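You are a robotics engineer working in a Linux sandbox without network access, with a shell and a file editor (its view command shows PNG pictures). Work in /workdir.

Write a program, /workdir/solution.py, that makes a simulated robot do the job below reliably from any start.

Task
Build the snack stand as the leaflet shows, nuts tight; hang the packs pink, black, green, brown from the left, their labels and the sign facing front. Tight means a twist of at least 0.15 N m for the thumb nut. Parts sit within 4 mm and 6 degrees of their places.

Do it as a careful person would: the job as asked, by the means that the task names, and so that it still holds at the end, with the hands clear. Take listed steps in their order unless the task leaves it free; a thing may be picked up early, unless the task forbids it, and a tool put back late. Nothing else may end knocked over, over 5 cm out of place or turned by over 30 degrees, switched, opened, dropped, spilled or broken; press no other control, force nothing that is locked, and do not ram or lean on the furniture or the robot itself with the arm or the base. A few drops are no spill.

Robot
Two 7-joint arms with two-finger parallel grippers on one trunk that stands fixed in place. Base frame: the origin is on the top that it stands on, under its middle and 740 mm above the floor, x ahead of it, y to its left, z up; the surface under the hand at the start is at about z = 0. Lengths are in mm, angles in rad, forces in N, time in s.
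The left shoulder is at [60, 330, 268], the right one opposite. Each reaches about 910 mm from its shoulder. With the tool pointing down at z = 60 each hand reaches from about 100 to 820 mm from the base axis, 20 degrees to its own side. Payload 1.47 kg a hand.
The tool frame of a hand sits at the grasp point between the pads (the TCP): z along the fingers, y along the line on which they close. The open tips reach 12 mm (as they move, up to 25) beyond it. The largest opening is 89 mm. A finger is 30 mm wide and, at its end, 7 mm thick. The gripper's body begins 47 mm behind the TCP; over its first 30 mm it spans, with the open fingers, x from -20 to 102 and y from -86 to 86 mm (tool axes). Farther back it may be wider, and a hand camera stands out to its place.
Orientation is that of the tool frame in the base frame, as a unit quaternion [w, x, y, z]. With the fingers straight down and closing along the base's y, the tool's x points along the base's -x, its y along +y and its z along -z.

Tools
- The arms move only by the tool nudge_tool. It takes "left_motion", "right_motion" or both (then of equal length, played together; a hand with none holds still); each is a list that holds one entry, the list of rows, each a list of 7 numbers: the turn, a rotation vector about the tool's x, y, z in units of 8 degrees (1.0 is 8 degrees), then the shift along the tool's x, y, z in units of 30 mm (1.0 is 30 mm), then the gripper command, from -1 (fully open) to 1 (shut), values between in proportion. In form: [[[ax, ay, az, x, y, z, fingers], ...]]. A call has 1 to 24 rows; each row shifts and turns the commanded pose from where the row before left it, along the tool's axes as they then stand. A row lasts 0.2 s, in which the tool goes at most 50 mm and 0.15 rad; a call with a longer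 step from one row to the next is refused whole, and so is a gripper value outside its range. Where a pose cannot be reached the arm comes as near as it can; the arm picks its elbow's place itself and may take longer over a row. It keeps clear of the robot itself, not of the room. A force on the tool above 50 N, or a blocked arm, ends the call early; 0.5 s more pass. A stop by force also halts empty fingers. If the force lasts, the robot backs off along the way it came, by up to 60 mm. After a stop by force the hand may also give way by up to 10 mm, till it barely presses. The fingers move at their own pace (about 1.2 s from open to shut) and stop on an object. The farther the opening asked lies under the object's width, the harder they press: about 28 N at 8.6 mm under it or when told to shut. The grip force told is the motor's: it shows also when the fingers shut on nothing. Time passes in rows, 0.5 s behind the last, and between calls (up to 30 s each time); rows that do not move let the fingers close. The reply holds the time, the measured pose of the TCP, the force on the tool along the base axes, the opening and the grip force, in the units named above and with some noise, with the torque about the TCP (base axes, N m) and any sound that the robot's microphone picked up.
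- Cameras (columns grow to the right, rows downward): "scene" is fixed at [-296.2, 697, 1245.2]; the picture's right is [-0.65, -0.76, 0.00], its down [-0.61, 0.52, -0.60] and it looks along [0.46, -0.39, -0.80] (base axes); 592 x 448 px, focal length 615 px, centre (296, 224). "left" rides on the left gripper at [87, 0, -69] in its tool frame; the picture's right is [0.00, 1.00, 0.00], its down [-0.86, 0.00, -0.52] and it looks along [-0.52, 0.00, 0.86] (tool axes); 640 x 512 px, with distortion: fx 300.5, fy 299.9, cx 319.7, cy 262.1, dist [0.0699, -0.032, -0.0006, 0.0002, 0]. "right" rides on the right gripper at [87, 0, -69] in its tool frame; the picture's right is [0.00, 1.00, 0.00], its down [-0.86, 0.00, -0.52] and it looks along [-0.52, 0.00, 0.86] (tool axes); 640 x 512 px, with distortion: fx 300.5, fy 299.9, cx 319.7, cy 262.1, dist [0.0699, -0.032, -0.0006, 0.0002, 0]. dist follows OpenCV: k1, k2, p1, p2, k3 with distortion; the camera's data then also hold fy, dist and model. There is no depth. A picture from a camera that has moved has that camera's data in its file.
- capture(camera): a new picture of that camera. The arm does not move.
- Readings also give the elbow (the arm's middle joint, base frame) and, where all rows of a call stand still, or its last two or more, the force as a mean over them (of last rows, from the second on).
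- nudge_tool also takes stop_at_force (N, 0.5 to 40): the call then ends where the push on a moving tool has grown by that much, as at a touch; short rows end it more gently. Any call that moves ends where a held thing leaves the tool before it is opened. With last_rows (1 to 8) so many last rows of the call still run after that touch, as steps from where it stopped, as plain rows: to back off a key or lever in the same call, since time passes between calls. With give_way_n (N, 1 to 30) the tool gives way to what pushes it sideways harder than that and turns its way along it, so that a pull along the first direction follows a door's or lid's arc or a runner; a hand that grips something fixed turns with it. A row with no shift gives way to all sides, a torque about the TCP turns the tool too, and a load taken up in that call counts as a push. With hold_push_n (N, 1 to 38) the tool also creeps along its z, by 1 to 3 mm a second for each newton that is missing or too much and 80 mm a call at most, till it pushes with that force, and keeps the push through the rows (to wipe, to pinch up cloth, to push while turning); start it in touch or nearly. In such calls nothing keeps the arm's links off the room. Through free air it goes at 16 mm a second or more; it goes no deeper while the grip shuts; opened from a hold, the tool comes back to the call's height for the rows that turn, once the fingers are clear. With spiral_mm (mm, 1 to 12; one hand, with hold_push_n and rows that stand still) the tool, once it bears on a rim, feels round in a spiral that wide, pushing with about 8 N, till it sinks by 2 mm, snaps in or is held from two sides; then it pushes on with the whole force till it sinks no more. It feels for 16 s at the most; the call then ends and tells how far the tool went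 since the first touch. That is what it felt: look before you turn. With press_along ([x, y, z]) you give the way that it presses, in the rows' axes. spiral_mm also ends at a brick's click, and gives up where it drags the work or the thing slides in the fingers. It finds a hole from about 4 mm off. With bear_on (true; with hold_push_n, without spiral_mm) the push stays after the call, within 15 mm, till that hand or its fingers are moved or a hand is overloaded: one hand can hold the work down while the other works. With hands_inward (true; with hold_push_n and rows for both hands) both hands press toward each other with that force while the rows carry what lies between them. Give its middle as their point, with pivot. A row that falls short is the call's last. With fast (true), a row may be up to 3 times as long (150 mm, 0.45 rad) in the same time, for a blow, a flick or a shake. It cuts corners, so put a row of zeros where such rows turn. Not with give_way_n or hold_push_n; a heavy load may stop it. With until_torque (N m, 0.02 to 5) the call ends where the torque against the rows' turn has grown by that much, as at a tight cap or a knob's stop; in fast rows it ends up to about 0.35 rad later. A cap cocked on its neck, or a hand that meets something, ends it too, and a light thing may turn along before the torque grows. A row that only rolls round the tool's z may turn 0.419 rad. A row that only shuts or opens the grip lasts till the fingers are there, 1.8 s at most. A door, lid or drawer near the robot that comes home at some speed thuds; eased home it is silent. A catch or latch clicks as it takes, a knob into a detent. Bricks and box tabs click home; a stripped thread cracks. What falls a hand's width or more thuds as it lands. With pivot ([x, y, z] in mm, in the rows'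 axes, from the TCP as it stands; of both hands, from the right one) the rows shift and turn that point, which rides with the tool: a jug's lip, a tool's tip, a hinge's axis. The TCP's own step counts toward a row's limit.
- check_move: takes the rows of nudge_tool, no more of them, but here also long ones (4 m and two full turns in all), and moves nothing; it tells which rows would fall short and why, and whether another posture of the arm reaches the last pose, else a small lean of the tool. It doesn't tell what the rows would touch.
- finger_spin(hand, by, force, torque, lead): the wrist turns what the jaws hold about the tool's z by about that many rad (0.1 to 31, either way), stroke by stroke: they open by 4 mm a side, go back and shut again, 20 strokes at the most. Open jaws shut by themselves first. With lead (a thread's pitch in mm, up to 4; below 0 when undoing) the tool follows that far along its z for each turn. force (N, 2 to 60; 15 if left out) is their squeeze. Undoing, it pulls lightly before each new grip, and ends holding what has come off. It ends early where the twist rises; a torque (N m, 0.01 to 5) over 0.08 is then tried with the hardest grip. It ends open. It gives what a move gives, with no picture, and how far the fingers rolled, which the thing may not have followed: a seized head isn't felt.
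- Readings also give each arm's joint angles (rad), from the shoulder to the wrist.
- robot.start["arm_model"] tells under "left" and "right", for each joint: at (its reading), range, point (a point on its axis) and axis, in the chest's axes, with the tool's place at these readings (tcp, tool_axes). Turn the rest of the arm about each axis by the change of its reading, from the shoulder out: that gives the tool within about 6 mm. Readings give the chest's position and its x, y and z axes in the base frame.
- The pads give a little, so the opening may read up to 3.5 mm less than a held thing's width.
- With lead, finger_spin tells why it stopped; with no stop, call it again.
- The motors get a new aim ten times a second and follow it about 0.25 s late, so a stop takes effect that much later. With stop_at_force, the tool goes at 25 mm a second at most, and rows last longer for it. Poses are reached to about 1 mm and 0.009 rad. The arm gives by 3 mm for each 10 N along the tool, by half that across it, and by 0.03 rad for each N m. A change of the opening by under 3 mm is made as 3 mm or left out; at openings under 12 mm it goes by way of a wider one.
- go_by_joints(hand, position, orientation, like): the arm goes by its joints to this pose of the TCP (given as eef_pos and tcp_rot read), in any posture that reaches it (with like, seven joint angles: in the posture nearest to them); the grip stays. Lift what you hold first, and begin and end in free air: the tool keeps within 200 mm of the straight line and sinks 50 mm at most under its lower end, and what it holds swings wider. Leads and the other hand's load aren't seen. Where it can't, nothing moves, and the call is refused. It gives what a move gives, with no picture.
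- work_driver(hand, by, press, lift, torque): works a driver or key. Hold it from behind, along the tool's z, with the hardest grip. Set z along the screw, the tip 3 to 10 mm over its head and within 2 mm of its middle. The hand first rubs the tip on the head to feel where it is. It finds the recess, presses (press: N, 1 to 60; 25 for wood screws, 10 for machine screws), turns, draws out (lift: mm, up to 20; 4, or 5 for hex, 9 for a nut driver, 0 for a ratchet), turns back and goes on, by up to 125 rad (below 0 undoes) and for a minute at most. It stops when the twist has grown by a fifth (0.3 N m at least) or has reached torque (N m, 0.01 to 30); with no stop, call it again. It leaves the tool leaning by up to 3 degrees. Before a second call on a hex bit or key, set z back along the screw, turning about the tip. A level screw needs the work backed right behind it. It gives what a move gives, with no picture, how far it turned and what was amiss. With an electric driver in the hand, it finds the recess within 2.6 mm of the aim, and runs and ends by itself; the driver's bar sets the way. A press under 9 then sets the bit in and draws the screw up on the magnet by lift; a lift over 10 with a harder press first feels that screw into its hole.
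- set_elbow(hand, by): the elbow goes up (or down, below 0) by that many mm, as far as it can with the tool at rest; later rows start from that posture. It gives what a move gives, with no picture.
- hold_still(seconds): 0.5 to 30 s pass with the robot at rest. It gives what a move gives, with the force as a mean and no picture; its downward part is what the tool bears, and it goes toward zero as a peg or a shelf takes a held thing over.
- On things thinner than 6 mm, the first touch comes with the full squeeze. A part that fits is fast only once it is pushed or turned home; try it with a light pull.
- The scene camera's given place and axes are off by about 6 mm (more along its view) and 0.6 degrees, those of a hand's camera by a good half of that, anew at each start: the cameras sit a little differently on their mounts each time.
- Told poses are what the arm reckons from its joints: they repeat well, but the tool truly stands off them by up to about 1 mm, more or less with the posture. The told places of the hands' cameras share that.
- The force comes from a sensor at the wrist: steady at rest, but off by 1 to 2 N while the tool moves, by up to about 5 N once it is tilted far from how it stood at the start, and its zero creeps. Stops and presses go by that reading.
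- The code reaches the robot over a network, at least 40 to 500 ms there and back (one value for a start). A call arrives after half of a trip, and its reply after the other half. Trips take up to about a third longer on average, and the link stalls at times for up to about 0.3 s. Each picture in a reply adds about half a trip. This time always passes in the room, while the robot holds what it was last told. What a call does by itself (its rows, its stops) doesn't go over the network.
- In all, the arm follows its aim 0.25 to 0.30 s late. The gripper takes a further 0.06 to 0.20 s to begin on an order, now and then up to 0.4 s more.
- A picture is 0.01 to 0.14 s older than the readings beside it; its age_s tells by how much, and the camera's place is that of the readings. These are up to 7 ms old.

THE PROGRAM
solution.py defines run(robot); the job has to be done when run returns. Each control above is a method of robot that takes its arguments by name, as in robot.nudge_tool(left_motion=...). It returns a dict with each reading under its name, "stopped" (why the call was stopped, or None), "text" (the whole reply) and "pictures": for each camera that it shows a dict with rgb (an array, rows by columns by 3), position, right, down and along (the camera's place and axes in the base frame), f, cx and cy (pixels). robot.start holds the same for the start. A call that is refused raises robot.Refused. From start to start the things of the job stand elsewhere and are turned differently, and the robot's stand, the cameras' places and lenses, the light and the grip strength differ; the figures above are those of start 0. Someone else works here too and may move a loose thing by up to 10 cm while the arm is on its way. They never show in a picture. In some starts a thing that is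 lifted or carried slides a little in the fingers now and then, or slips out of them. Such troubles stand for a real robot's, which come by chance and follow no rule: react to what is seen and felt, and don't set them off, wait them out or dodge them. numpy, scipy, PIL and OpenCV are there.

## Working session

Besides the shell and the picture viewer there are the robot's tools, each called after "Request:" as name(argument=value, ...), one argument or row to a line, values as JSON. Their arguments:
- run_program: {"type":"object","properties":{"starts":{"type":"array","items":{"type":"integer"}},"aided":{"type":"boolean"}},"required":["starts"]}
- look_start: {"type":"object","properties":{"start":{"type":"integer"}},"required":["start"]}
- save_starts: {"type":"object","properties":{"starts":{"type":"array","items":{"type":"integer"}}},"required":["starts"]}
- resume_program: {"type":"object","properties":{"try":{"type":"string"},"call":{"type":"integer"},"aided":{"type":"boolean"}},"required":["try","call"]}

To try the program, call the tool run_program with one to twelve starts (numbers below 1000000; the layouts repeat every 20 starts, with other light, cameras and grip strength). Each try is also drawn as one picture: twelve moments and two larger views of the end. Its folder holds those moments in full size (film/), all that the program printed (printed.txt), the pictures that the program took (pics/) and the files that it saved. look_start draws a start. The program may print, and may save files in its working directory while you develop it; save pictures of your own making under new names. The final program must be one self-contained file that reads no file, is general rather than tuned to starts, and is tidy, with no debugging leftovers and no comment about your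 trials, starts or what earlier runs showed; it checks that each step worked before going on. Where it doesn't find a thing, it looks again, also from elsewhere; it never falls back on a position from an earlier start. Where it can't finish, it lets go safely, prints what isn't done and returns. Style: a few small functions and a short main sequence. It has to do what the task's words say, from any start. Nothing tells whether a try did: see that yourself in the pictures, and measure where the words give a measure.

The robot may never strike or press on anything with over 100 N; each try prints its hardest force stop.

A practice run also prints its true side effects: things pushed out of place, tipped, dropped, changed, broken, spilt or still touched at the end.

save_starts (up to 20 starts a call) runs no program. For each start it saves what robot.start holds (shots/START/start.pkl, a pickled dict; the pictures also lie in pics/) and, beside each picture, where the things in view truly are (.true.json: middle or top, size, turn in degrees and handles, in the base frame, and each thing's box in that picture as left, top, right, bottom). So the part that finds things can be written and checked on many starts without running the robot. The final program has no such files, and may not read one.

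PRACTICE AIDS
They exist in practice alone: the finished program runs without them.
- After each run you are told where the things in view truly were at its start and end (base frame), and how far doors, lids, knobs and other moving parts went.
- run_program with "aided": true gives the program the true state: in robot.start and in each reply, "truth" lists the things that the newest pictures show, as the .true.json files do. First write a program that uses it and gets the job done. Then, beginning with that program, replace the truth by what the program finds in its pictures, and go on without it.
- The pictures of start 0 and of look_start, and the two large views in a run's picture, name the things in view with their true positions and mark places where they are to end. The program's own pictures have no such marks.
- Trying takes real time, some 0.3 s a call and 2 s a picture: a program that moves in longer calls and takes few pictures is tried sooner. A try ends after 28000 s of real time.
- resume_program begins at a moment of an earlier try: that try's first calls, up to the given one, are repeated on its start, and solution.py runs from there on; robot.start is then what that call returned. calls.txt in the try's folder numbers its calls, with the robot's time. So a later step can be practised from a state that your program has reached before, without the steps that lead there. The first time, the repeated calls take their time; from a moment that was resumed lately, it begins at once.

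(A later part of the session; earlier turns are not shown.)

Request:
run_program(
  starts=[100,102,103,106,112,117],
  aided=true,
)

```text
start 100: the program ran to its end; ended at 178 s after 78 calls; force stops 0; side effects: none; picture: runs/042_start100/film.png
truly, at the start (base frame, mm): stand base middle [226.0, -6.0, 18.0], turned -98.0 degrees; post middle [417.0, 370.0, 101.0], turned -93.0 degrees; post middle [414.0, 306.0, 101.0], turned -93.0 degrees; notched rail middle [393.0, -31.0, 29.0], turned -95.0 degrees; stand sign middle [450.0, -36.0, 50.0], turned -95.0 degrees; hook middle [255.0, 378.0, 27.0], turned -93.0 degrees; pink wafer hang pack middle [325.0, -324.0, 77.0], turned -85.0 degrees; hook middle [340.0, 254.0, 30.0], turned -175.0 degrees; spiral biscuit hang pack middle [201.0, -335.0, 77.0], turned -85.0 degrees; hook middle [324.0, 371.0, 20.0], turned -159.0 degrees; green wafer hang pack middle [387.0, -319.0, 77.0], turned -85.0 degrees; hook middle [379.0, 285.0, 20.0], turned 2.0 degrees; chocolate wafer hang pack middle [264.0, -329.0, 77.0], turned -85.0 degrees; thumb nut middle [157.0, 397.0, 6.0], turned 179.0 degrees; thumb nut middle [230.0, 251.0, 6.0], turned -19.0 degrees; rail rest middle [414.0, -33.0, 13.0], turned -95.0 degrees
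truly, at the end (base frame, mm): stand base middle [226.0, -6.0, 18.0], turned -98.0 degrees; post middle [417.0, 370.0, 101.0], turned -93.0 degrees; post middle [414.0, 306.0, 101.0], turned -93.0 degrees; notched rail middle [393.0, -31.0, 29.0], turned -95.0 degrees; stand sign middle [450.0, -36.0, 50.0], turned -95.0 degrees; hook middle [255.0, 378.0, 27.0], turned -93.0 degrees; pink wafer hang pack middle [325.0, -324.0, 77.0], turned -85.0 degrees; hook middle [340.0, 254.0, 30.0], turned -175.0 degrees; spiral biscuit hang pack middle [194.0, -387.0, 25.0], turned 0.0 degrees; hook middle [324.0, 371.0, 20.0], turned -159.0 degrees; green wafer hang pack middle [387.0, -319.0, 77.0], turned -85.0 degrees; hook middle [379.0, 285.0, 20.0], turned 2.0 degrees; chocolate wafer hang pack middle [264.0, -331.0, 77.0], turned -85.0 degrees; thumb nut middle [157.0, 397.0, 6.0], turned 179.0 degrees; thumb nut middle [230.0, 251.0, 6.0], turned -19.0 degrees
there is no free way for the brown pack

start 102: the program ran to its end; ended at 209 s after 96 calls; force stops 0; side effects: none; picture: runs/042_start102/film.png
truly, at the start (base frame, mm): stand base middle [281.0, -133.0, 18.0], turned -88.0 degrees; post middle [462.0, 207.0, 101.0], turned -90.0 degrees; post middle [462.0, 143.0, 101.0], turned -90.0 degrees; notched rail middle [414.0, -183.0, 29.0], turned -95.0 degrees; stand sign middle [472.0, -188.0, 50.0], turned -95.0 degrees; hook middle [415.0, 250.0, 16.0], turned -86.0 degrees; pink wafer hang pack middle [350.0, -496.0, 77.0], turned -88.0 degrees; hook middle [300.0, 143.0, 26.0], turned -90.0 degrees; spiral biscuit hang pack middle [226.0, -500.0, 77.0], turned -88.0 degrees; hook middle [375.0, 142.0, 26.0],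 turned -89.0 degrees; green wafer hang pack middle [412.0, -494.0, 77.0], turned -88.0 degrees; hook middle [502.0, 127.0, 16.0], turned 158.0 degrees; chocolate wafer hang pack middle [289.0, -498.0, 77.0], turned -88.0 degrees; thumb nut middle [294.0, 180.0, 10.0], turned -90.0 degrees; thumb nut middle [235.0, 143.0, 10.0], turned -90.0 degrees; pouch tray middle [319.0, -497.0, 9.0], turned -88.0 degrees
truly, at the end (base frame, mm): stand base middle [281.0, -133.0, 18.0], turned -88.0 degrees; post middle [462.0, 207.0, 101.0], turned -90.0 degrees; post middle [462.0, 143.0, 101.0], turned -90.0 degrees; notched rail middle [414.0, -183.0, 29.0], turned -95.0 degrees; stand sign middle [472.0, -188.0, 50.0], turned -95.0 degrees; hook middle [415.0, 250.0, 16.0], turned -86.0 degrees; pink wafer hang pack middle [350.0, -496.0, 77.0], turned -88.0 degrees; hook middle [300.0, 143.0, 26.0], turned -90.0 degrees; spiral biscuit hang pack middle [226.0, -500.0, 77.0], turned -88.0 degrees; hook middle [375.0, 142.0, 26.0], turned -89.0 degrees; green wafer hang pack middle [476.0, -610.0, 13.0], turned -17.0 degrees; hook middle [502.0, 127.0, 16.0], turned 158.0 degrees; chocolate wafer hang pack middle [285.0, -500.0, 77.0], turned -87.0 degrees; thumb nut middle [294.0, 180.0, 10.0], turned -90.0 degrees; thumb nut middle [235.0, 143.0, 10.0], turned -90.0 degrees
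there is no free way for the brown pack

start 103: the program ran to its end; ended at 221 s after 82 calls; force stops 0; side effects: none; picture: runs/042_start103/film.png
truly, at the start (base frame, mm): stand base middle [285.0, -51.0, 18.0], turned -88.0 degrees; post middle [465.0, 329.0, 101.0], turned -83.0 degrees; post middle [473.0, 265.0, 101.0], turned -83.0 degrees; notched rail middle [428.0, -34.0, 29.0], turned -89.0 degrees; stand sign middle [485.0, -33.0, 50.0], turned -89.0 degrees; hook middle [202.0, 369.0, 9.0], turned 160.0 degrees; pink wafer hang pack middle [342.0, -372.0, 77.0], turned -77.0 degrees; hook middle [311.0, 246.0, 27.0], turned -83.0 degrees; spiral biscuit hang pack middle [221.0, -400.0, 77.0], turned -77.0 degrees; hook middle [378.0, 318.0, 26.0], turned -83.0 degrees; green wafer hang pack middle [403.0, -358.0, 77.0], turned -77.0 degrees; hook middle [386.0, 255.0, 26.0], turned -83.0 degrees; chocolate wafer hang pack middle [282.0, -386.0, 77.0], turned -77.0 degrees; thumb nut middle [240.0, 301.0, 10.0], turned -83.0 degrees; thumb nut middle [247.0, 238.0, 10.0], turned -83.0 degrees; pouch tray middle [312.0, -379.0, 9.0], turned -77.0 degrees
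truly, at the end (base frame, mm): stand base middle [285.0, -51.0, 18.0], turned -88.0 degrees; post middle [465.0, 329.0, 101.0], turned -83.0 degrees; post middle [473.0, 265.0, 101.0], turned -83.0 degrees; notched rail middle [428.0, -34.0, 29.0], turned -89.0 degrees; stand sign middle [485.0, -33.0, 50.0], turned -89.0 degrees; hook middle [202.0, 369.0, 9.0], turned 160.0 degrees; pink wafer hang pack middle [342.0, -372.0, 77.0], turned -78.0 degrees; hook middle [311.0, 246.0, 27.0], turned -83.0 degrees; spiral biscuit hang pack middle [83.0, -470.0, 14.0], turned -122.0 degrees; hook middle [378.0, 318.0, 26.0], turned -83.0 degrees; green wafer hang pack middle [403.0, -358.0, 77.0], turned -77.0 degrees; hook middle [386.0, 255.0, 26.0], turned -83.0 degrees; chocolate wafer hang pack middle [282.0, -386.0, 77.0], turned -77.0 degrees; thumb nut middle [240.0, 301.0, 10.0], turned -83.0 degrees; thumb nut middle [247.0, 238.0, 10.0], turned -83.0 degrees
there is no free way for the pink pack

start 106: the program ran to its end; ended at 197 s after 86 calls; force stops 0; side effects: none; picture: runs/042_start106/film.png
truly, at the start (base frame, mm): stand base middle [226.0, -29.0, 18.0], turned -83.0 degrees; post middle [431.0, 335.0, 101.0], turned -100.0 degrees; post middle [420.0, 272.0, 101.0], turned -100.0 degrees; notched rail middle [362.0, -28.0, 29.0], turned -90.0 degrees; stand sign middle [420.0, -28.0, 50.0], turned -90.0 degrees; hook middle [271.0, 365.0, 27.0], turned -100.0 degrees; pink wafer hang pack middle [328.0, -351.0, 77.0], turned -98.0 degrees; hook middle [259.0, 302.0, 27.0], turned -100.0 degrees; spiral biscuit hang pack middle [205.0, -333.0, 77.0], turned -98.0 degrees; hook middle [345.0, 351.0, 26.0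], turned -100.0 degrees; green wafer hang pack middle [389.0, -360.0, 77.0], turned -98.0 degrees; hook middle [333.0, 288.0, 26.0], turned -100.0 degrees; chocolate wafer hang pack middle [267.0, -342.0, 77.0], turned -98.0 degrees; thumb nut middle [251.0, 261.0, 8.0], turned 31.0 degrees; thumb nut middle [194.0, 301.0, 10.0], turned -149.0 degrees; rail rest middle [384.0, -28.0, 13.0], turned -90.0 degrees
truly, at the end (base frame, mm): stand base middle [226.0, -29.0, 18.0], turned -83.0 degrees; post middle [431.0, 335.0, 101.0], turned -100.0 degrees; post middle [420.0, 272.0, 101.0], turned -100.0 degrees; notched rail middle [362.0, -28.0, 29.0], turned -90.0 degrees; stand sign middle [420.0, -28.0, 50.0], turned -90.0 degrees; hook middle [271.0, 365.0, 27.0], turned -100.0 degrees; pink wafer hang pack middle [328.0, -351.0, 77.0], turned -98.0 degrees; hook middle [259.0, 302.0, 27.0], turned -100.0 degrees; spiral biscuit hang pack middle [373.0, -500.0, 14.0], turned -116.0 degrees; hook middle [345.0, 351.0, 26.0], turned -100.0 degrees; green wafer hang pack middle [456.0, -433.0, 15.0], turned -13.0 degrees; hook middle [333.0, 288.0, 26.0], turned -100.0 degrees; chocolate wafer hang pack middle [267.0, -342.0, 77.0], turned -98.0 degrees; thumb nut middle [251.0, 261.0, 8.0], turned 31.0 degrees; thumb nut middle [194.0, 301.0, 10.0], turned -149.0 degrees

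start 112: the program ran to its end; ended at 206 s after 102 calls; force stops 0; side effects: none; picture: runs/042_start112/film.png
truly, at the start (base frame, mm): stand base middle [305.0, -8.0, 18.0], turned -90.0 degrees; post middle [479.0, 346.0, 101.0], turned -92.0 degrees; post middle [476.0, 282.0, 101.0], turned -92.0 degrees; notched rail middle [433.0, -6.0, 29.0], turned -92.0 degrees; stand sign middle [491.0, -8.0, 50.0], turned -92.0 degrees; hook middle [316.0, 352.0, 27.0], turned -92.0 degrees; pink wafer hang pack middle [351.0, -328.0, 77.0], turned -95.0 degrees; hook middle [314.0, 288.0, 27.0], turned -92.0 degrees; spiral biscuit hang pack middle [227.0, -317.0, 77.0], turned -95.0 degrees; hook middle [391.0, 349.0, 26.0], turned -92.0 degrees; green wafer hang pack middle [413.0, -334.0, 77.0], turned -95.0 degrees; hook middle [389.0, 285.0, 26.0], turned -92.0 degrees; chocolate wafer hang pack middle [290.0, -322.0, 77.0], turned -95.0 degrees; thumb nut middle [251.0, 354.0, 10.0], turned -92.0 degrees; thumb nut middle [249.0, 290.0, 10.0], turned -92.0 degrees; rail rest middle [455.0, -7.0, 13.0], turned -92.0 degrees
truly, at the end (base frame, mm): stand base middle [305.0, -8.0, 18.0], turned -90.0 degrees; post middle [479.0, 346.0, 101.0], turned -92.0 degrees; post middle [476.0, 282.0, 101.0], turned -92.0 degrees; notched rail middle [433.0, -6.0, 29.0], turned -92.0 degrees; stand sign middle [491.0, -8.0, 50.0], turned -92.0 degrees; hook middle [316.0, 352.0, 27.0], turned -92.0 degrees; pink wafer hang pack middle [465.0, -420.0, 15.0], turned -72.0 degrees; hook middle [314.0, 288.0, 27.0], turned -92.0 degrees; spiral biscuit hang pack middle [117.0, -128.0, 14.0], turned -161.0 degrees; hook middle [391.0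, 349.0, 26.0], turned -92.0 degrees; green wafer hang pack middle [413.0, -333.0, 77.0], turned -95.0 degrees; hook middle [389.0, 285.0, 26.0], turned -92.0 degrees; chocolate wafer hang pack middle [290.0, -322.0, 77.0], turned -95.0 degrees; thumb nut middle [251.0, 354.0, 10.0], turned -92.0 degrees; thumb nut middle [249.0, 290.0, 10.0], turned -92.0 degrees

start 117: the program ran to its end; ended at 204 s after 87 calls; force stops 0; side effects: none; picture: runs/042_start117/film.png
truly, at the start (base frame, mm): stand base middle [274.0, -76.0, 18.0], turned -94.0 degrees; post middle [465.0, 300.0, 101.0], turned -91.0 degrees; post middle [464.0, 236.0, 101.0], turned -91.0 degrees; notched rail middle [401.0, -92.0, 29.0], turned 86.0 degrees; stand sign middle [488.0, -58.0, 50.0], turned -91.0 degrees; hook middle [407.0, 215.0, 23.0], turned 178.0 degrees; pink wafer hang pack middle [364.0, -394.0, 77.0], turned -97.0 degrees; hook middle [301.0, 239.0, 27.0], turned -91.0 degrees; spiral biscuit hang pack middle [241.0, -380.0, 77.0], turned -97.0 degrees; hook middle [377.0, 302.0, 26.0], turned -91.0 degrees; green wafer hang pack middle [425.0, -402.0, 77.0], turned -97.0 degrees; hook middle [484.0, 341.0, 16.0], turned 86.0 degrees; chocolate wafer hang pack middle [303.0, -387.0, 77.0], turned -97.0 degrees; thumb nut middle [209.0, 293.0, 8.0], turned 19.0 degrees; thumb nut middle [237.0, 240.0, 10.0], turned -91.0 degrees; rail rest middle [452.0, -57.0, 13.0], turned -91.0 degrees
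truly, at the end (base frame, mm): stand base middle [274.0, -76.0, 18.0], turned -94.0 degrees; post middle [465.0, 300.0, 101.0], turned -91.0 degrees; post middle [464.0, 236.0, 101.0], turned -91.0 degrees; notched rail middle [401.0, -92.0, 29.0], turned 86.0 degrees; stand sign middle [488.0, -58.0, 50.0], turned -91.0 degrees; hook middle [407.0, 215.0, 23.0], turned 178.0 degrees; pink wafer hang pack middle [364.0, -395.0, 77.0], turned -97.0 degrees; hook middle [301.0, 239.0, 27.0], turned -91.0 degrees; spiral biscuit hang pack middle [273.0, -493.0, 14.0], turned -112.0 degrees; hook middle [377.0, 302.0, 26.0], turned -91.0 degrees; green wafer hang pack middle [425.0, -402.0, 77.0], turned -97.0 degrees; hook middle [484.0, 341.0, 16.0], turned 86.0 degrees; chocolate wafer hang pack middle [245.0, -428.0, 28.0], turned -6.0 degrees; thumb nut middle [209.0, 293.0, 8.0], turned 19.0 degrees; thumb nut middle [237.0, 240.0, 10.0], turned -91.0 degrees
```

```bash
cd /workdir && ls && wc -l src/*.py
```

```text
ba.py
build.py
devlib.py
dims.py
dry.py
dryall
exp.py
expbase.py
fingerfit.py
lg
pics
py
runs
shots
solution.py
src
start0
tmp
tri.py
v.py
   74 src/a_geom.py
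  159 src/b_cam.py
  225 src/c_world.py
  236 src/d_arm.py
   63 src/dev0.py
  119 src/e_fit.py
   36 src/f_parts.py
   99 src/g_find.py
  213 src/h_hands.py
  204 src/i_job.py
  238 src/j_small.py
   92 src/k_main.py
   24 src/kin0.py
   79 src/zdev.py
 1861 total
```

```bash
cd /workdir && cat src/a_geom.py src/b_cam.py src/c_world.py
```

```text
"""Builds the snack stand: posts, rail, thumb nuts, hooks, packs and sign.

The hand cameras find each part by fitting its outline to the pictures. The arms travel by their joints through free
air and come to a part in straight moves that stop at a touch. Each step is checked, and done again after a mishap.
"""
import contextlib
import itertools

import cv2
import numpy as np
from numpy.linalg import inv
from scipy.optimize import least_squares
from scipy.spatial import ConvexHull
from scipy.spatial.distance import cdist
from scipy.spatial.transform import Rotation

X, Y, Z = np.eye(3)


# ---------------------------------------------------------------- poses (4 x 4, mm)

def frame(rot=np.eye(3), at=(0, 0, 0)):
    pose = np.eye(4)
    pose[:3, :3], pose[:3, 3] = rot, at
    return pose


def shift(x=0.0, y=0.0, z=0.0):
    return frame(at=(x, y, z))


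def turn(axis, degrees):
    return frame(Rotation.from_rotvec(np.radians(degrees) * np.asarray(axis, float)).as_matrix())


def twist(six):
    """The pose for a shift (mm) and a rotation vector (degrees)."""
    return frame(Rotation.from_rotvec(np.radians(six[3:6])).as_matrix(), six[:3])


def untwist(pose):
    return np.r_[pose[:3, 3], np.degrees(Rotation.from_matrix(pose[:3, :3]).as_rotvec())]


def apply(pose, points):
    return np.asarray(points, float) @ pose[:3, :3].T + pose[:3, 3]


def flat(at, yaw=0.0):
    return frame(at=at) @ turn(Z, yaw)


def yaw_of(pose):
    return np.degrees(np.arctan2(pose[1, 0], pose[0, 0]))


def unit(vector):
    return vector / np.maximum(np.linalg.norm(vector, axis=-1, keepdims=True), 1e-9)


def norm(vector):
    return np.linalg.norm(vector, axis=-1)


def wrap(degrees):
    return (degrees + 180) % 360 - 180


DOWN = turn(Y, 180)


def pointing(at, yaw=0.0, pitch=0.0, roll=0.0):
    """A tool pose. At 0, 0, 0 it points down, with its camera on the robot's side."""
    return flat(at, yaw) @ DOWN @ turn(Y, pitch) @ turn(X, roll)


# ---------------------------------------------------------------- pictures

MOUNT = frame(Rotation.from_euler("ZXY", [90, -31.12, 0], degrees=True).as_matrix(), (86.7, 0, -69.2))


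def tip_reach(opening):
    """How far the fingertips lie beyond the TCP."""
    return np.sqrt(55 ** 2 - (opening / 2 - 8.9) ** 2) - 30


class Picture:
    """A picture of a hand camera, with the lens and the place of the hand."""

    def __init__(self, data, tcp, opening, mount, screens=()):
        self.rgb = np.ascontiguousarray(data["rgb"], np.uint8)
        left, _, right = np.linalg.svd(np.c_[data["right"], data["down"], data["along"]])
        self.tool = frame(left @ right @ MOUNT[:3, :3].T, tcp)
        self.pose = self.tool @ mount
        self.opening = opening
        self.focal = np.array([data["f"], data.get("fy", data["f"])])
        self.centre = np.array([data["cx"], data["cy"]])
        self.dist = np.array(data.get("dist", np.zeros(5)), float)
        some = self.rgb.reshape(-1, 3)[::7].astype(np.float32)
        grey = some[(np.ptp(some, axis=1) < 0.3 * some.max(1)) & (np.abs(some.max(1) - 142) < 73)]
        self.even = self.rgb / (np.median(grey, 0) if len(grey) > 500 else np.float32(135))
        self.masks, self.screens = {}, [(None, self.tool, finger_solids(opening)), *screens]

    def distort(self, plane):
        k1, k2, p1, p2, k3 = self.dist
        x, y = plane[..., 0], plane[..., 1]
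        r2 = np.minimum(x * x + y * y, 2.2)
        gain = 1 + r2 * (k1 + r2 * (k2 + r2 * k3))
        return np.stack([x * gain + 2 * p1 * x * y + p2 * (r2 + 2 * x * x),
                         y * gain + p1 * (r2 + 2 * y * y) + 2 * p2 * x * y], -1)

    def pixels(self, points):
        local = (np.asarray(points, float) - self.pose[:3, 3]) @ self.pose[:3, :3]
        return self.distort(local[..., :2] / np.maximum(local[..., 2:], 1.0)) * self.focal + self.centre

    def rays(self, pixels):
        """The directions of these pixels, in the camera's axes."""
        seen = (np.asarray(pixels, float) - self.centre) / self.focal
        plane = seen.copy()
        for _ in range(6):
            plane += seen - self.distort(plane)
        return unit(np.concatenate([plane, np.ones_like(plane[..., :1])], -1))


def sample(image, pixels):
    """The image's values (last axis: its channels) between its pixels."""
    spots = np.asarray(pixels, np.float32).reshape(len(pixels), -1, 2)
    values = cv2.remap(image, spots, None, cv2.INTER_LINEAR, borderMode=cv2.BORDER_REPLICATE)
    return values.reshape(*np.shape(pixels)[:-1], -1)


def find_edges(image, pixels, normals, reach, tint=None):
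    """Where the tint (or any colour) changes most steeply along each normal: the offsets (px) and the steps' heights."""
    offsets = np.arange(-reach - 1.5, reach + 1.51, 0.5)
    along = normals[:, ::-1] * [-1, 1]
    profile = sum(sample(image, (pixels + side * along)[:, None] + offsets[:, None] * normals[:, None])
                  for side in (-1, 0, 1)) / 3
    slope = (profile[:, :-4] + profile[:, 1:-3] - profile[:, 3:-1] - profile[:, 4:]) / 1.3
    slope = 2.5 * norm(slope) if tint is None else slope @ np.asarray(tint, float)
    offsets, rows = offsets[2:-2], np.arange(len(pixels))
    best = (np.tanh(slope) * np.exp(-0.5 * (offsets / reach) ** 2)).argmax(1)
    for _ in range(3):
        best = np.clip(best, 1, len(offsets) - 2)
        before, peak, after = (slope[rows, best + step] for step in (-1, 0, 1))
        found = offsets[best] + 0.5 * np.clip(0.5 * (before - after) / np.minimum(before - 2 * peak + after, -1e-6), -1, 1)
        best = best + np.argmax([before, peak, after], 0) - 1
    return found, peak


# ---------------------------------------------------------------- calibration of a hand camera

FINGER_EDGES = (  # from, to (x, y from the pad, z from the tip), outward, number of points
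    ((15.5, 3, -1.9), (15.4, 6, -1.8), Z, 4),
    ((16.4, 6.3, -1.9), (16.6, 6.4, -17.8), Y, 10),
    ((8.5, 13.3, -18.2), (8.4, 13.55, -38.5), Y, 12),
    ((11.3, 0.73, -0.8), (-11.7, 0.63, -1.2), -Y, 10),
    ((-13.9, 0.64, -4), (-14.3, 0.6, -34.1), -Y, 12),
)


def finger_outline(picture):
    """Points on the fingers' outline (base frame) with their normals in the picture."""
    points, normals = [], []
    for start, end, outward, count in FINGER_EDGES:
        for mirror in ((1, 1, 1), (1, -1, 1)):
            line = (np.linspace(start, end, count) + (0, picture.opening / 2, tip_reach(picture.opening))) * mirror
            pixels = picture.pixels(apply(picture.tool, line))
            normal = unit(pixels[-1] - pixels[0])[::-1] * [-1, 1]
            away = picture.pixels(apply(picture.tool, line[0] + outward * mirror)) - pixels[0]
            points.append(apply(picture.tool, line))
            normals.append(np.tile(normal * np.sign(normal @ away), (count, 1)))
    return np.vstack(points), np.vstack(normals)


def shared_spots(pictures):
    """Rays (camera axes) to spots that two of the pictures share: first, second, ray, ray."""
    sift, found, pairs = cv2.SIFT_create(2000, contrastThreshold=0.02, enable_precise_upscale=True), [], []
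    for picture in pictures:
        spots, codes = sift.detectAndCompute(cv2.cvtColor(picture.rgb, cv2.COLOR_RGB2GRAY), None)
        found.append((picture.rays([spot.pt for spot in spots]), codes))
    for i, j in itertools.combinations(range(len(pictures)), 2):
        one, two = pictures[i].pose, pictures[j].pose
        for best, second in cv2.BFMatcher().knnMatch(found[i][1], found[j][1], 2):
            if best.distance < 0.7 * second.distance:
                a, b = found[i][0][best.queryIdx], found[j][0][best.trainIdx]
                system, gap = np.c_[one[:3, :3] @ a, -two[:3, :3] @ b], two[:3, 3] - one[:3, 3]
                depths = np.linalg.lstsq(system, gap, rcond=None)[0]
                if norm(system @ depths - gap) < 14 and 150 < depths.min() and depths.max() < 800:
                    pairs.append(np.r_[i, j, a, b])
    return np.reshape(pairs, (-1, 8))


def calibrate(finger_pictures, scene_pictures):
    """The camera's place on the hand, from the fingers' outline and from spots seen out of several poses."""
    spots = shared_spots(scene_pictures)
    first, second = spots[:, 0].astype(int), spots[:, 1].astype(int)
    tools = np.array([picture.tool for picture in scene_pictures])

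    def mount_all(error):
        for picture in finger_pictures + scene_pictures:
            picture.pose = picture.tool @ MOUNT @ twist(error)

    def contrast(error):
        mount_all(error)
        total = 0.0
        for picture, (points, normals) in zip(finger_pictures, outlines):
            outer, inner = (sample(picture.even, picture.pixels(points) + side * normals).mean(1) for side in (2, -2))
            total += np.clip(outer - inner, -0.3, 0.3).sum()
        return total

    def misfit(error):
        mount_all(error)
        edges = [(((picture.pixels(points) - target) * normals).sum(1) + error[6]) * weight
                 for picture, (points, normals), (target, weight) in zip(finger_pictures, outlines, targets)]
        poses = tools @ MOUNT @ twist(error)
        a = np.einsum("nij,nj->ni", poses[first, :3, :3], spots[:, 2:5])
        b = np.einsum("nij,nj->ni", poses[second, :3, :3], spots[:, 5:8])
        gap = unit(poses[first, :3, 3] - poses[second, :3, 3])
        skew = (np.cross(a, b) * gap).sum(1) / np.hypot(norm(np.cross(a, gap)), norm(np.cross(b, gap)))
        return np.concatenate(edges + [300 * skew, error / [20, 20, 20, 2, 2, 2, 3]])

    outlines = [finger_outline(picture) for picture in finger_pictures]
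    steps = np.arange(-9, 9.1, 1.5)
    error = max((np.r_[x, y, 2 * z, 0, 0, 0, 0] for x in steps for y in steps for z in steps[3:-3]), key=contrast)
    for reach in (5, 3, 2):
        mount_all(error)
        targets = []
        for picture, (points, normals) in zip(finger_pictures, outlines):
            offsets, step = find_edges(picture.even, picture.pixels(points), normals, reach, (-1.5, -1.5, -1.5))
            targets.append((picture.pixels(points) + offsets[:, None] * normals, np.clip(step, 0, 1)))
        error = least_squares(misfit, error, loss="cauchy", f_scale=reach / 4).x
    mount_all(error)
    return MOUNT @ twist(error)


# ---------------------------------------------------------------- solids and clearance

class Solid:
    """A convex body: its corners, the planes of its faces and its edges."""

    def __init__(self, corners):
        self.corners = np.array(corners, float)
        hull = ConvexHull(self.corners)
        planes, face = np.unique(hull.equations.round(4), axis=0, return_inverse=True)
        pairs = [(i, j) for i, others in enumerate(hull.neighbors) for j in others if face[i] < face[j]]
        self.normals, self.offsets = planes[:, :3], planes[:, 3]
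        self.edges = self.corners[[np.intersect1d(*hull.simplices[[i, j]]) for i, j in pairs]]
        self.edge_faces, self.middle = face[np.array(pairs)], self.corners.mean(0)
        self.radius = norm(self.corners - self.middle).max()

    def entry(self, eye, points):
        """How far along the way from the eye to each point the ray enters the body (1: at the point; inf: never)."""
        height, rate = self.normals @ eye + self.offsets, (points - eye) @ self.normals.T
        crossing = -height / np.where(np.abs(rate) < 1e-9, 1e-9, rate)
        enter, leave = np.where(rate < 0, crossing, 0).max(1), np.where(rate >= 0, crossing, np.inf).min(1)
        return np.where(enter < leave, enter, np.inf)

    def outline(self, eye, spacing):
        """Points about so far apart on the body's outline as the eye sees it, and the outward direction at each."""
        front = (self.normals @ eye + self.offsets > 0)[self.edge_faces]
        edges = self.edges[front[:, 0] != front[:, 1]]
        way = edges[:, 1] - edges[:, 0]
        ends = np.r_[0, np.cumsum(norm(np.cross(way, unit(edges.mean(1) - eye))))]
        count = max(10, int(ends[-1] / spacing))
        index, part = np.divmod(np.interp((np.arange(count) + 0.5) * ends[-1] / count, ends, np.arange(len(ends))), 1)
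        index = index.astype(int)
        points = edges[index, 0] + way[index] * part[:, None]
        outward = unit(np.cross(way[index], points - eye))
        return points, outward * np.sign(((points - self.middle) * outward).sum(1, keepdims=True))


def box(x0, x1, y0, y1, z0, z1):
    return Solid(list(itertools.product((x0, x1), (y0, y1), (z0, z1))))


def rod(start, end, radius, sides=20):
    axis = unit(np.subtract(end, start))
    across = unit(np.cross(axis, X if abs(axis[0]) < 0.7 else Y))
    angles = np.linspace(0, 2 * np.pi, sides, endpoint=False)[:, None]
    ring = radius * (np.cos(angles) * across + np.sin(angles) * np.cross(axis, across))
    return Solid(np.vstack([ring + start, ring + end]))


def lid(solid):
    """The top of a box."""
    low, high = solid.corners.min(0), solid.corners.max(0)
    return box(low[0], high[0], low[1], high[1], high[2], high[2] + 0.1)


def disc(x, y, z, radius):
    return rod((x, y, z - 0.1), (x, y, z), radius)


def joined(*solids):
    return Solid(np.vstack([solid.corners for solid in solids]))


def mirrored(*solids, flip=(1, -1, 1)):
    return [*solids] + [Solid(solid.corners * flip) for solid in solids]


def finger_solids(opening):
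    """The fingers, their links and the gripper's body, in the tool frame."""
    gap, tip = opening / 2, tip_reach(opening)
    root = box(-15, 15, gap + 3, gap + 20, tip - 52, tip - 39)
    return [box(-38, 38, -60, 60, -150, -66)] + mirrored(
        box(-16, 16, gap, gap + 7, tip - 39, tip), box(-11, 11, gap + 7, gap + 13.5, tip - 50, tip - 13),
        joined(root, box(-15, 15, gap + 12, gap + 34, tip - 69, tip - 55)), joined(root, box(-15, 15, 12, 44, -90, -70)))


def hand_balls(opening):
    """The gripper and its camera as balls (x, y, z, radius) in the tool frame."""
    gap, tip = opening / 2, tip_reach(opening)
    swing = np.arcsin((gap - 8.9) / 55)
    side = [(x, gap + y, tip - z, 1.0) for x in (-15, -7.5, 0, 7.5, 15) for y in (1, 6) for z in (1, 7, 14, 24, 37)]
    side += [(x, gap + 9.5, tip - z, 4.0) for x in (-7, 7) for z in (16, 26, 36)]
    side += [(x, gap + y, tip - z, 9.0) for x in (-8, 8) for y, z in ((12, 46), (19, 54), (26, 62))]
    side += [(0, 35 + length * np.sin(swing + lead), length * np.cos(swing + lead) - 92, 7.0)
             for length, lead in ((51, 0.2), (51, 0.42), (39, 0.42))]
    side += [(x, y, -59, 13.0) for x in (-9, 21) for y in (14, 40)]
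    side += [(5, 25, -85, 30.0), (2, 18, -120, 38.0), (93, 4, -80, 21.0), (-44, 10, -92, 17.0), (-44, 10, -110, 17.0)]
    middle = [(0, 0, -150, 46.0), (68, 0, -100, 12.0), (50, 0, -115, 12.0)]
    return np.array(side + [(x, -y, z, r) for x, y, z, r in side] + middle)


def placed(pose, balls):
    return np.c_[apply(pose, balls[:, :3]), balls[:, 3]]


def solids_of(shape):
    return [solid for _, solids in shape for solid in solids]


class Thing:
    """Something in the room: its shape (paints with their solids) and where it rests, or else how hands hold it."""

    def __init__(self, name, shape, pose=None):
        self.name, self.shape, self.rest, self.grips, self.fitted = name, shape, pose, {}, False
        self.solids = solids_of(shape)
        self.bounds = np.array([(solid.corners.min(0), solid.corners.max(0)) for solid in self.solids])

    @property
    def pose(self):
        return next((arm.aim @ grip for arm, grip in self.grips.items()), self.rest)

    def balls(self):
        """Points (radius 0) spread through its solids' boxes."""
        return np.array([point for low, high in self.bounds for point in itertools.product(
            *(np.linspace(a, b, int((b - a) / 14) + 2) for a, b in zip(low, high)), [0.0])])

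    def distance(self, points, reach=110.0):
        """How far the points lie from its solids' boxes, up to the reach."""
        local = (self.pose[:3, :3].T @ (points.reshape(-1, 3) - self.pose[:3, 3]).T).astype(np.float32)
        low, high = self.bounds.astype(np.float32).transpose(1, 2, 0)[..., None]
        near = ((local > low.min(1) - reach) & (local < high.max(1) + reach)).all(0)
        local, gaps = np.compress(near, local, 1)[:, None], np.full(len(near), reach)
        outside = np.maximum(low - local, local - high)
        gaps[near] = (np.sqrt((np.maximum(outside, 0) ** 2).sum(0)) + np.minimum(outside.max(0), 0)).min(0)
        return gaps.reshape(points.shape[:-1])


def clearance(room, balls, ignore=()):
    """The gap between each ball and the nearest of the things that rest in the room."""
    return np.min([thing.distance(balls[..., :3]) for thing in room
                   if thing.rest is not None and not thing.grips and thing not in ignore], 0) - balls[..., 3]


def apart(sets, balls):
    """The least gap between each of some sets of balls and the other balls."""
    gaps = (cdist(sets[..., :3].reshape(-1, 3), balls[:, :3]) - balls[:, 3]).min(1)
    return (gaps.reshape(len(sets), -1) - sets[..., 3]).min(1)


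# ---------------------------------------------------------------- arm kinematics

WRIST = 12


def stages(start, end, step, angle=7.0):
    """How many steps of at most so many mm and degrees lead from start to end."""
    change = untwist(inv(start) @ end)
    return int(max(1, np.ceil(norm(change[:3]) / step), np.ceil(norm(change[3:]) / angle)))


def between(start, end, count):
    """So many poses along the straight way from start (left out) to end."""
    spin, way = untwist(inv(start) @ end)[3:], end[:3, 3] - start[:3, 3]
    return [frame(at=way * k / count) @ start @ twist(np.r_[0, 0, 0, spin * k / count]) for k in range(1, count + 1)]


class Chain:
    """The joints of one arm. All methods work on many postures at once."""

    def __init__(self, model, chest):
        self.zero, self.limits = np.array(model["at"]), np.array(model["range"])
        self.limits[3] += (0.8, -0.06)  # a stretched or a fully folded elbow would swing out sideways
        self.points, self.axes = apply(chest, model["point"]), unit(np.array(model["axis"]) @ chest[:3, :3].T)
        left, _, right = np.linalg.svd(np.array(model["tool_axes"]).T)
        self.tool = chest @ frame(left @ right, model["tcp"])
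        self.column = np.array([(*self.points[0][:2], z, 84 if z < 100 else 77) for z in range(0, 271, 30)])

    def forward(self, joints):
        """The tool's poses and the joints' points and axes."""
        rot, at, points, axes = np.tile(np.eye(3), (len(joints), 1, 1)), np.zeros((len(joints), 3)), [], []
        for point, axis, angles in zip(self.points, self.axes, (joints - self.zero).T[..., None, None]):
            points.append(rot @ point + at)
            axes.append(rot @ axis)
            cross = np.cross(np.eye(3), axis)
            rot = rot @ (np.eye(3) + np.sin(angles) * cross + (1 - np.cos(angles)) * (cross @ cross))
            at = points[-1] - rot @ point
        poses = np.tile(np.eye(4), (len(joints), 1, 1))
        poses[:, :3, :3], poses[:, :3, 3] = rot, at
        return poses @ self.tool, np.stack(points, 1), np.stack(axes, 1)

    def solve(self, pose, joints, steps=8, weights=np.ones(7)):
        """The postures nearest to these that reach the pose, and which of them got there."""
        joints = np.array(joints, float)
        for _ in range(steps):
            tools, points, axes = self.forward(joints)
            error = np.c_[(pose[:3, 3] - tools[:, :3, 3]) / 300,
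                          Rotation.from_matrix(pose[:3, :3] @ tools[:, :3, :3].transpose(0, 2, 1)).as_rotvec()]
            if np.abs(error).max() < 2e-3:
                break
            slope = np.concatenate([np.cross(axes, tools[:, None, :3, 3] - points) / 300, axes], 2) * weights[:, None]
            change = (slope @ np.linalg.solve(slope.transpose(0, 2, 1) @ slope + 1e-3 * np.eye(6), error[..., None]))
            joints += change[..., 0] * weights / np.maximum(1, np.abs(change).max(1) / 0.5)
        return joints, np.abs(error).max(1) < 4e-3

    def slack(self, joints):
        return np.minimum(joints - self.limits[:, 0], self.limits[:, 1] - joints).min(-1)

    def postures(self, pose):
        """Different postures for one pose, within the joints' ranges."""
        way = pose[:3, 3] - 150 * pose[:3, 2] - self.points[0]
        heading = np.arctan2(way[1], way[0]) * np.sign(self.axes[0, 2])
        seeds = [(heading + swing, -0.3, -swing, 2.1, wrist, 1.3, 0)
                 for swing in (0, -0.25, 0.25, -0.5, 0.5, -0.8, 0.8, -1.1, 1.1) for wrist in (0, -1.2, 1.2)]
        joints, reached = self.solve(pose, seeds, 30, np.array([0.15, 1, 1, 1, 1, 1, 1]))
        joints[:, ::2] = np.radians(wrap(np.degrees(joints[:, ::2])))
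        joints = joints[reached & (self.slack(joints) > 0.03) & (np.abs(joints[:, 4]) < 2.2) & (joints[:, 5] > 0)]
        return joints[np.unique(np.round(joints / 0.15), axis=0, return_index=True)[1]]

    def balls(self, joints, hand):
        """Balls for the shoulder's housing (first), the links, the wrist (from WRIST on) and the hand."""
        tools, points, axes = self.forward(joints)
        shoulder, top, elbow, wrist, flange = (points[:, k] for k in (1, 2, 3, 4, 6))
        root = wrist + axes[:, 4] * ((elbow - wrist) * axes[:, 4]).sum(1, keepdims=True)
        outward = np.sign(self.points[0, 1]) * axes
        links = [(shoulder - 75 * outward[:, 1], 58)]
        links += [(shoulder + (top - shoulder) * part, 58) for part in (0.35, 0.65, 0.9)]
        links += [(elbow, 68), (elbow + 65 * outward[:, 3], 56)]
        links += [((elbow + root) / 2 + (wrist - root) * 0.17 + 88 * outward[:, 3], 42)]
        links += [(root + (wrist - root) * part + aside * outward[:, joint], radius) for part, joint, aside, radius in (
            (0.32, 3, 72, 48), (0.31, 3, 0, 52), (0.55, 3, 0, 46), (0.76, 5, 35, 44), (0.97, 5, 52, 42))]
        links += [(wrist, 58), (flange - 80 * tools[:, :3, 2], 50), (flange - 30 * tools[:, :3, 2], 44)]
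        arm = np.stack([np.c_[centre, np.full(len(joints), radius)] for centre, radius in links], 1)
        centres = np.einsum("nij,kj->nki", tools[:, :3, :3], hand[:, :3]) + tools[:, None, :3, 3]
        return np.concatenate([arm, np.dstack([centres, np.tile(hand[:, 3], (len(joints), 1))])], 1)
```

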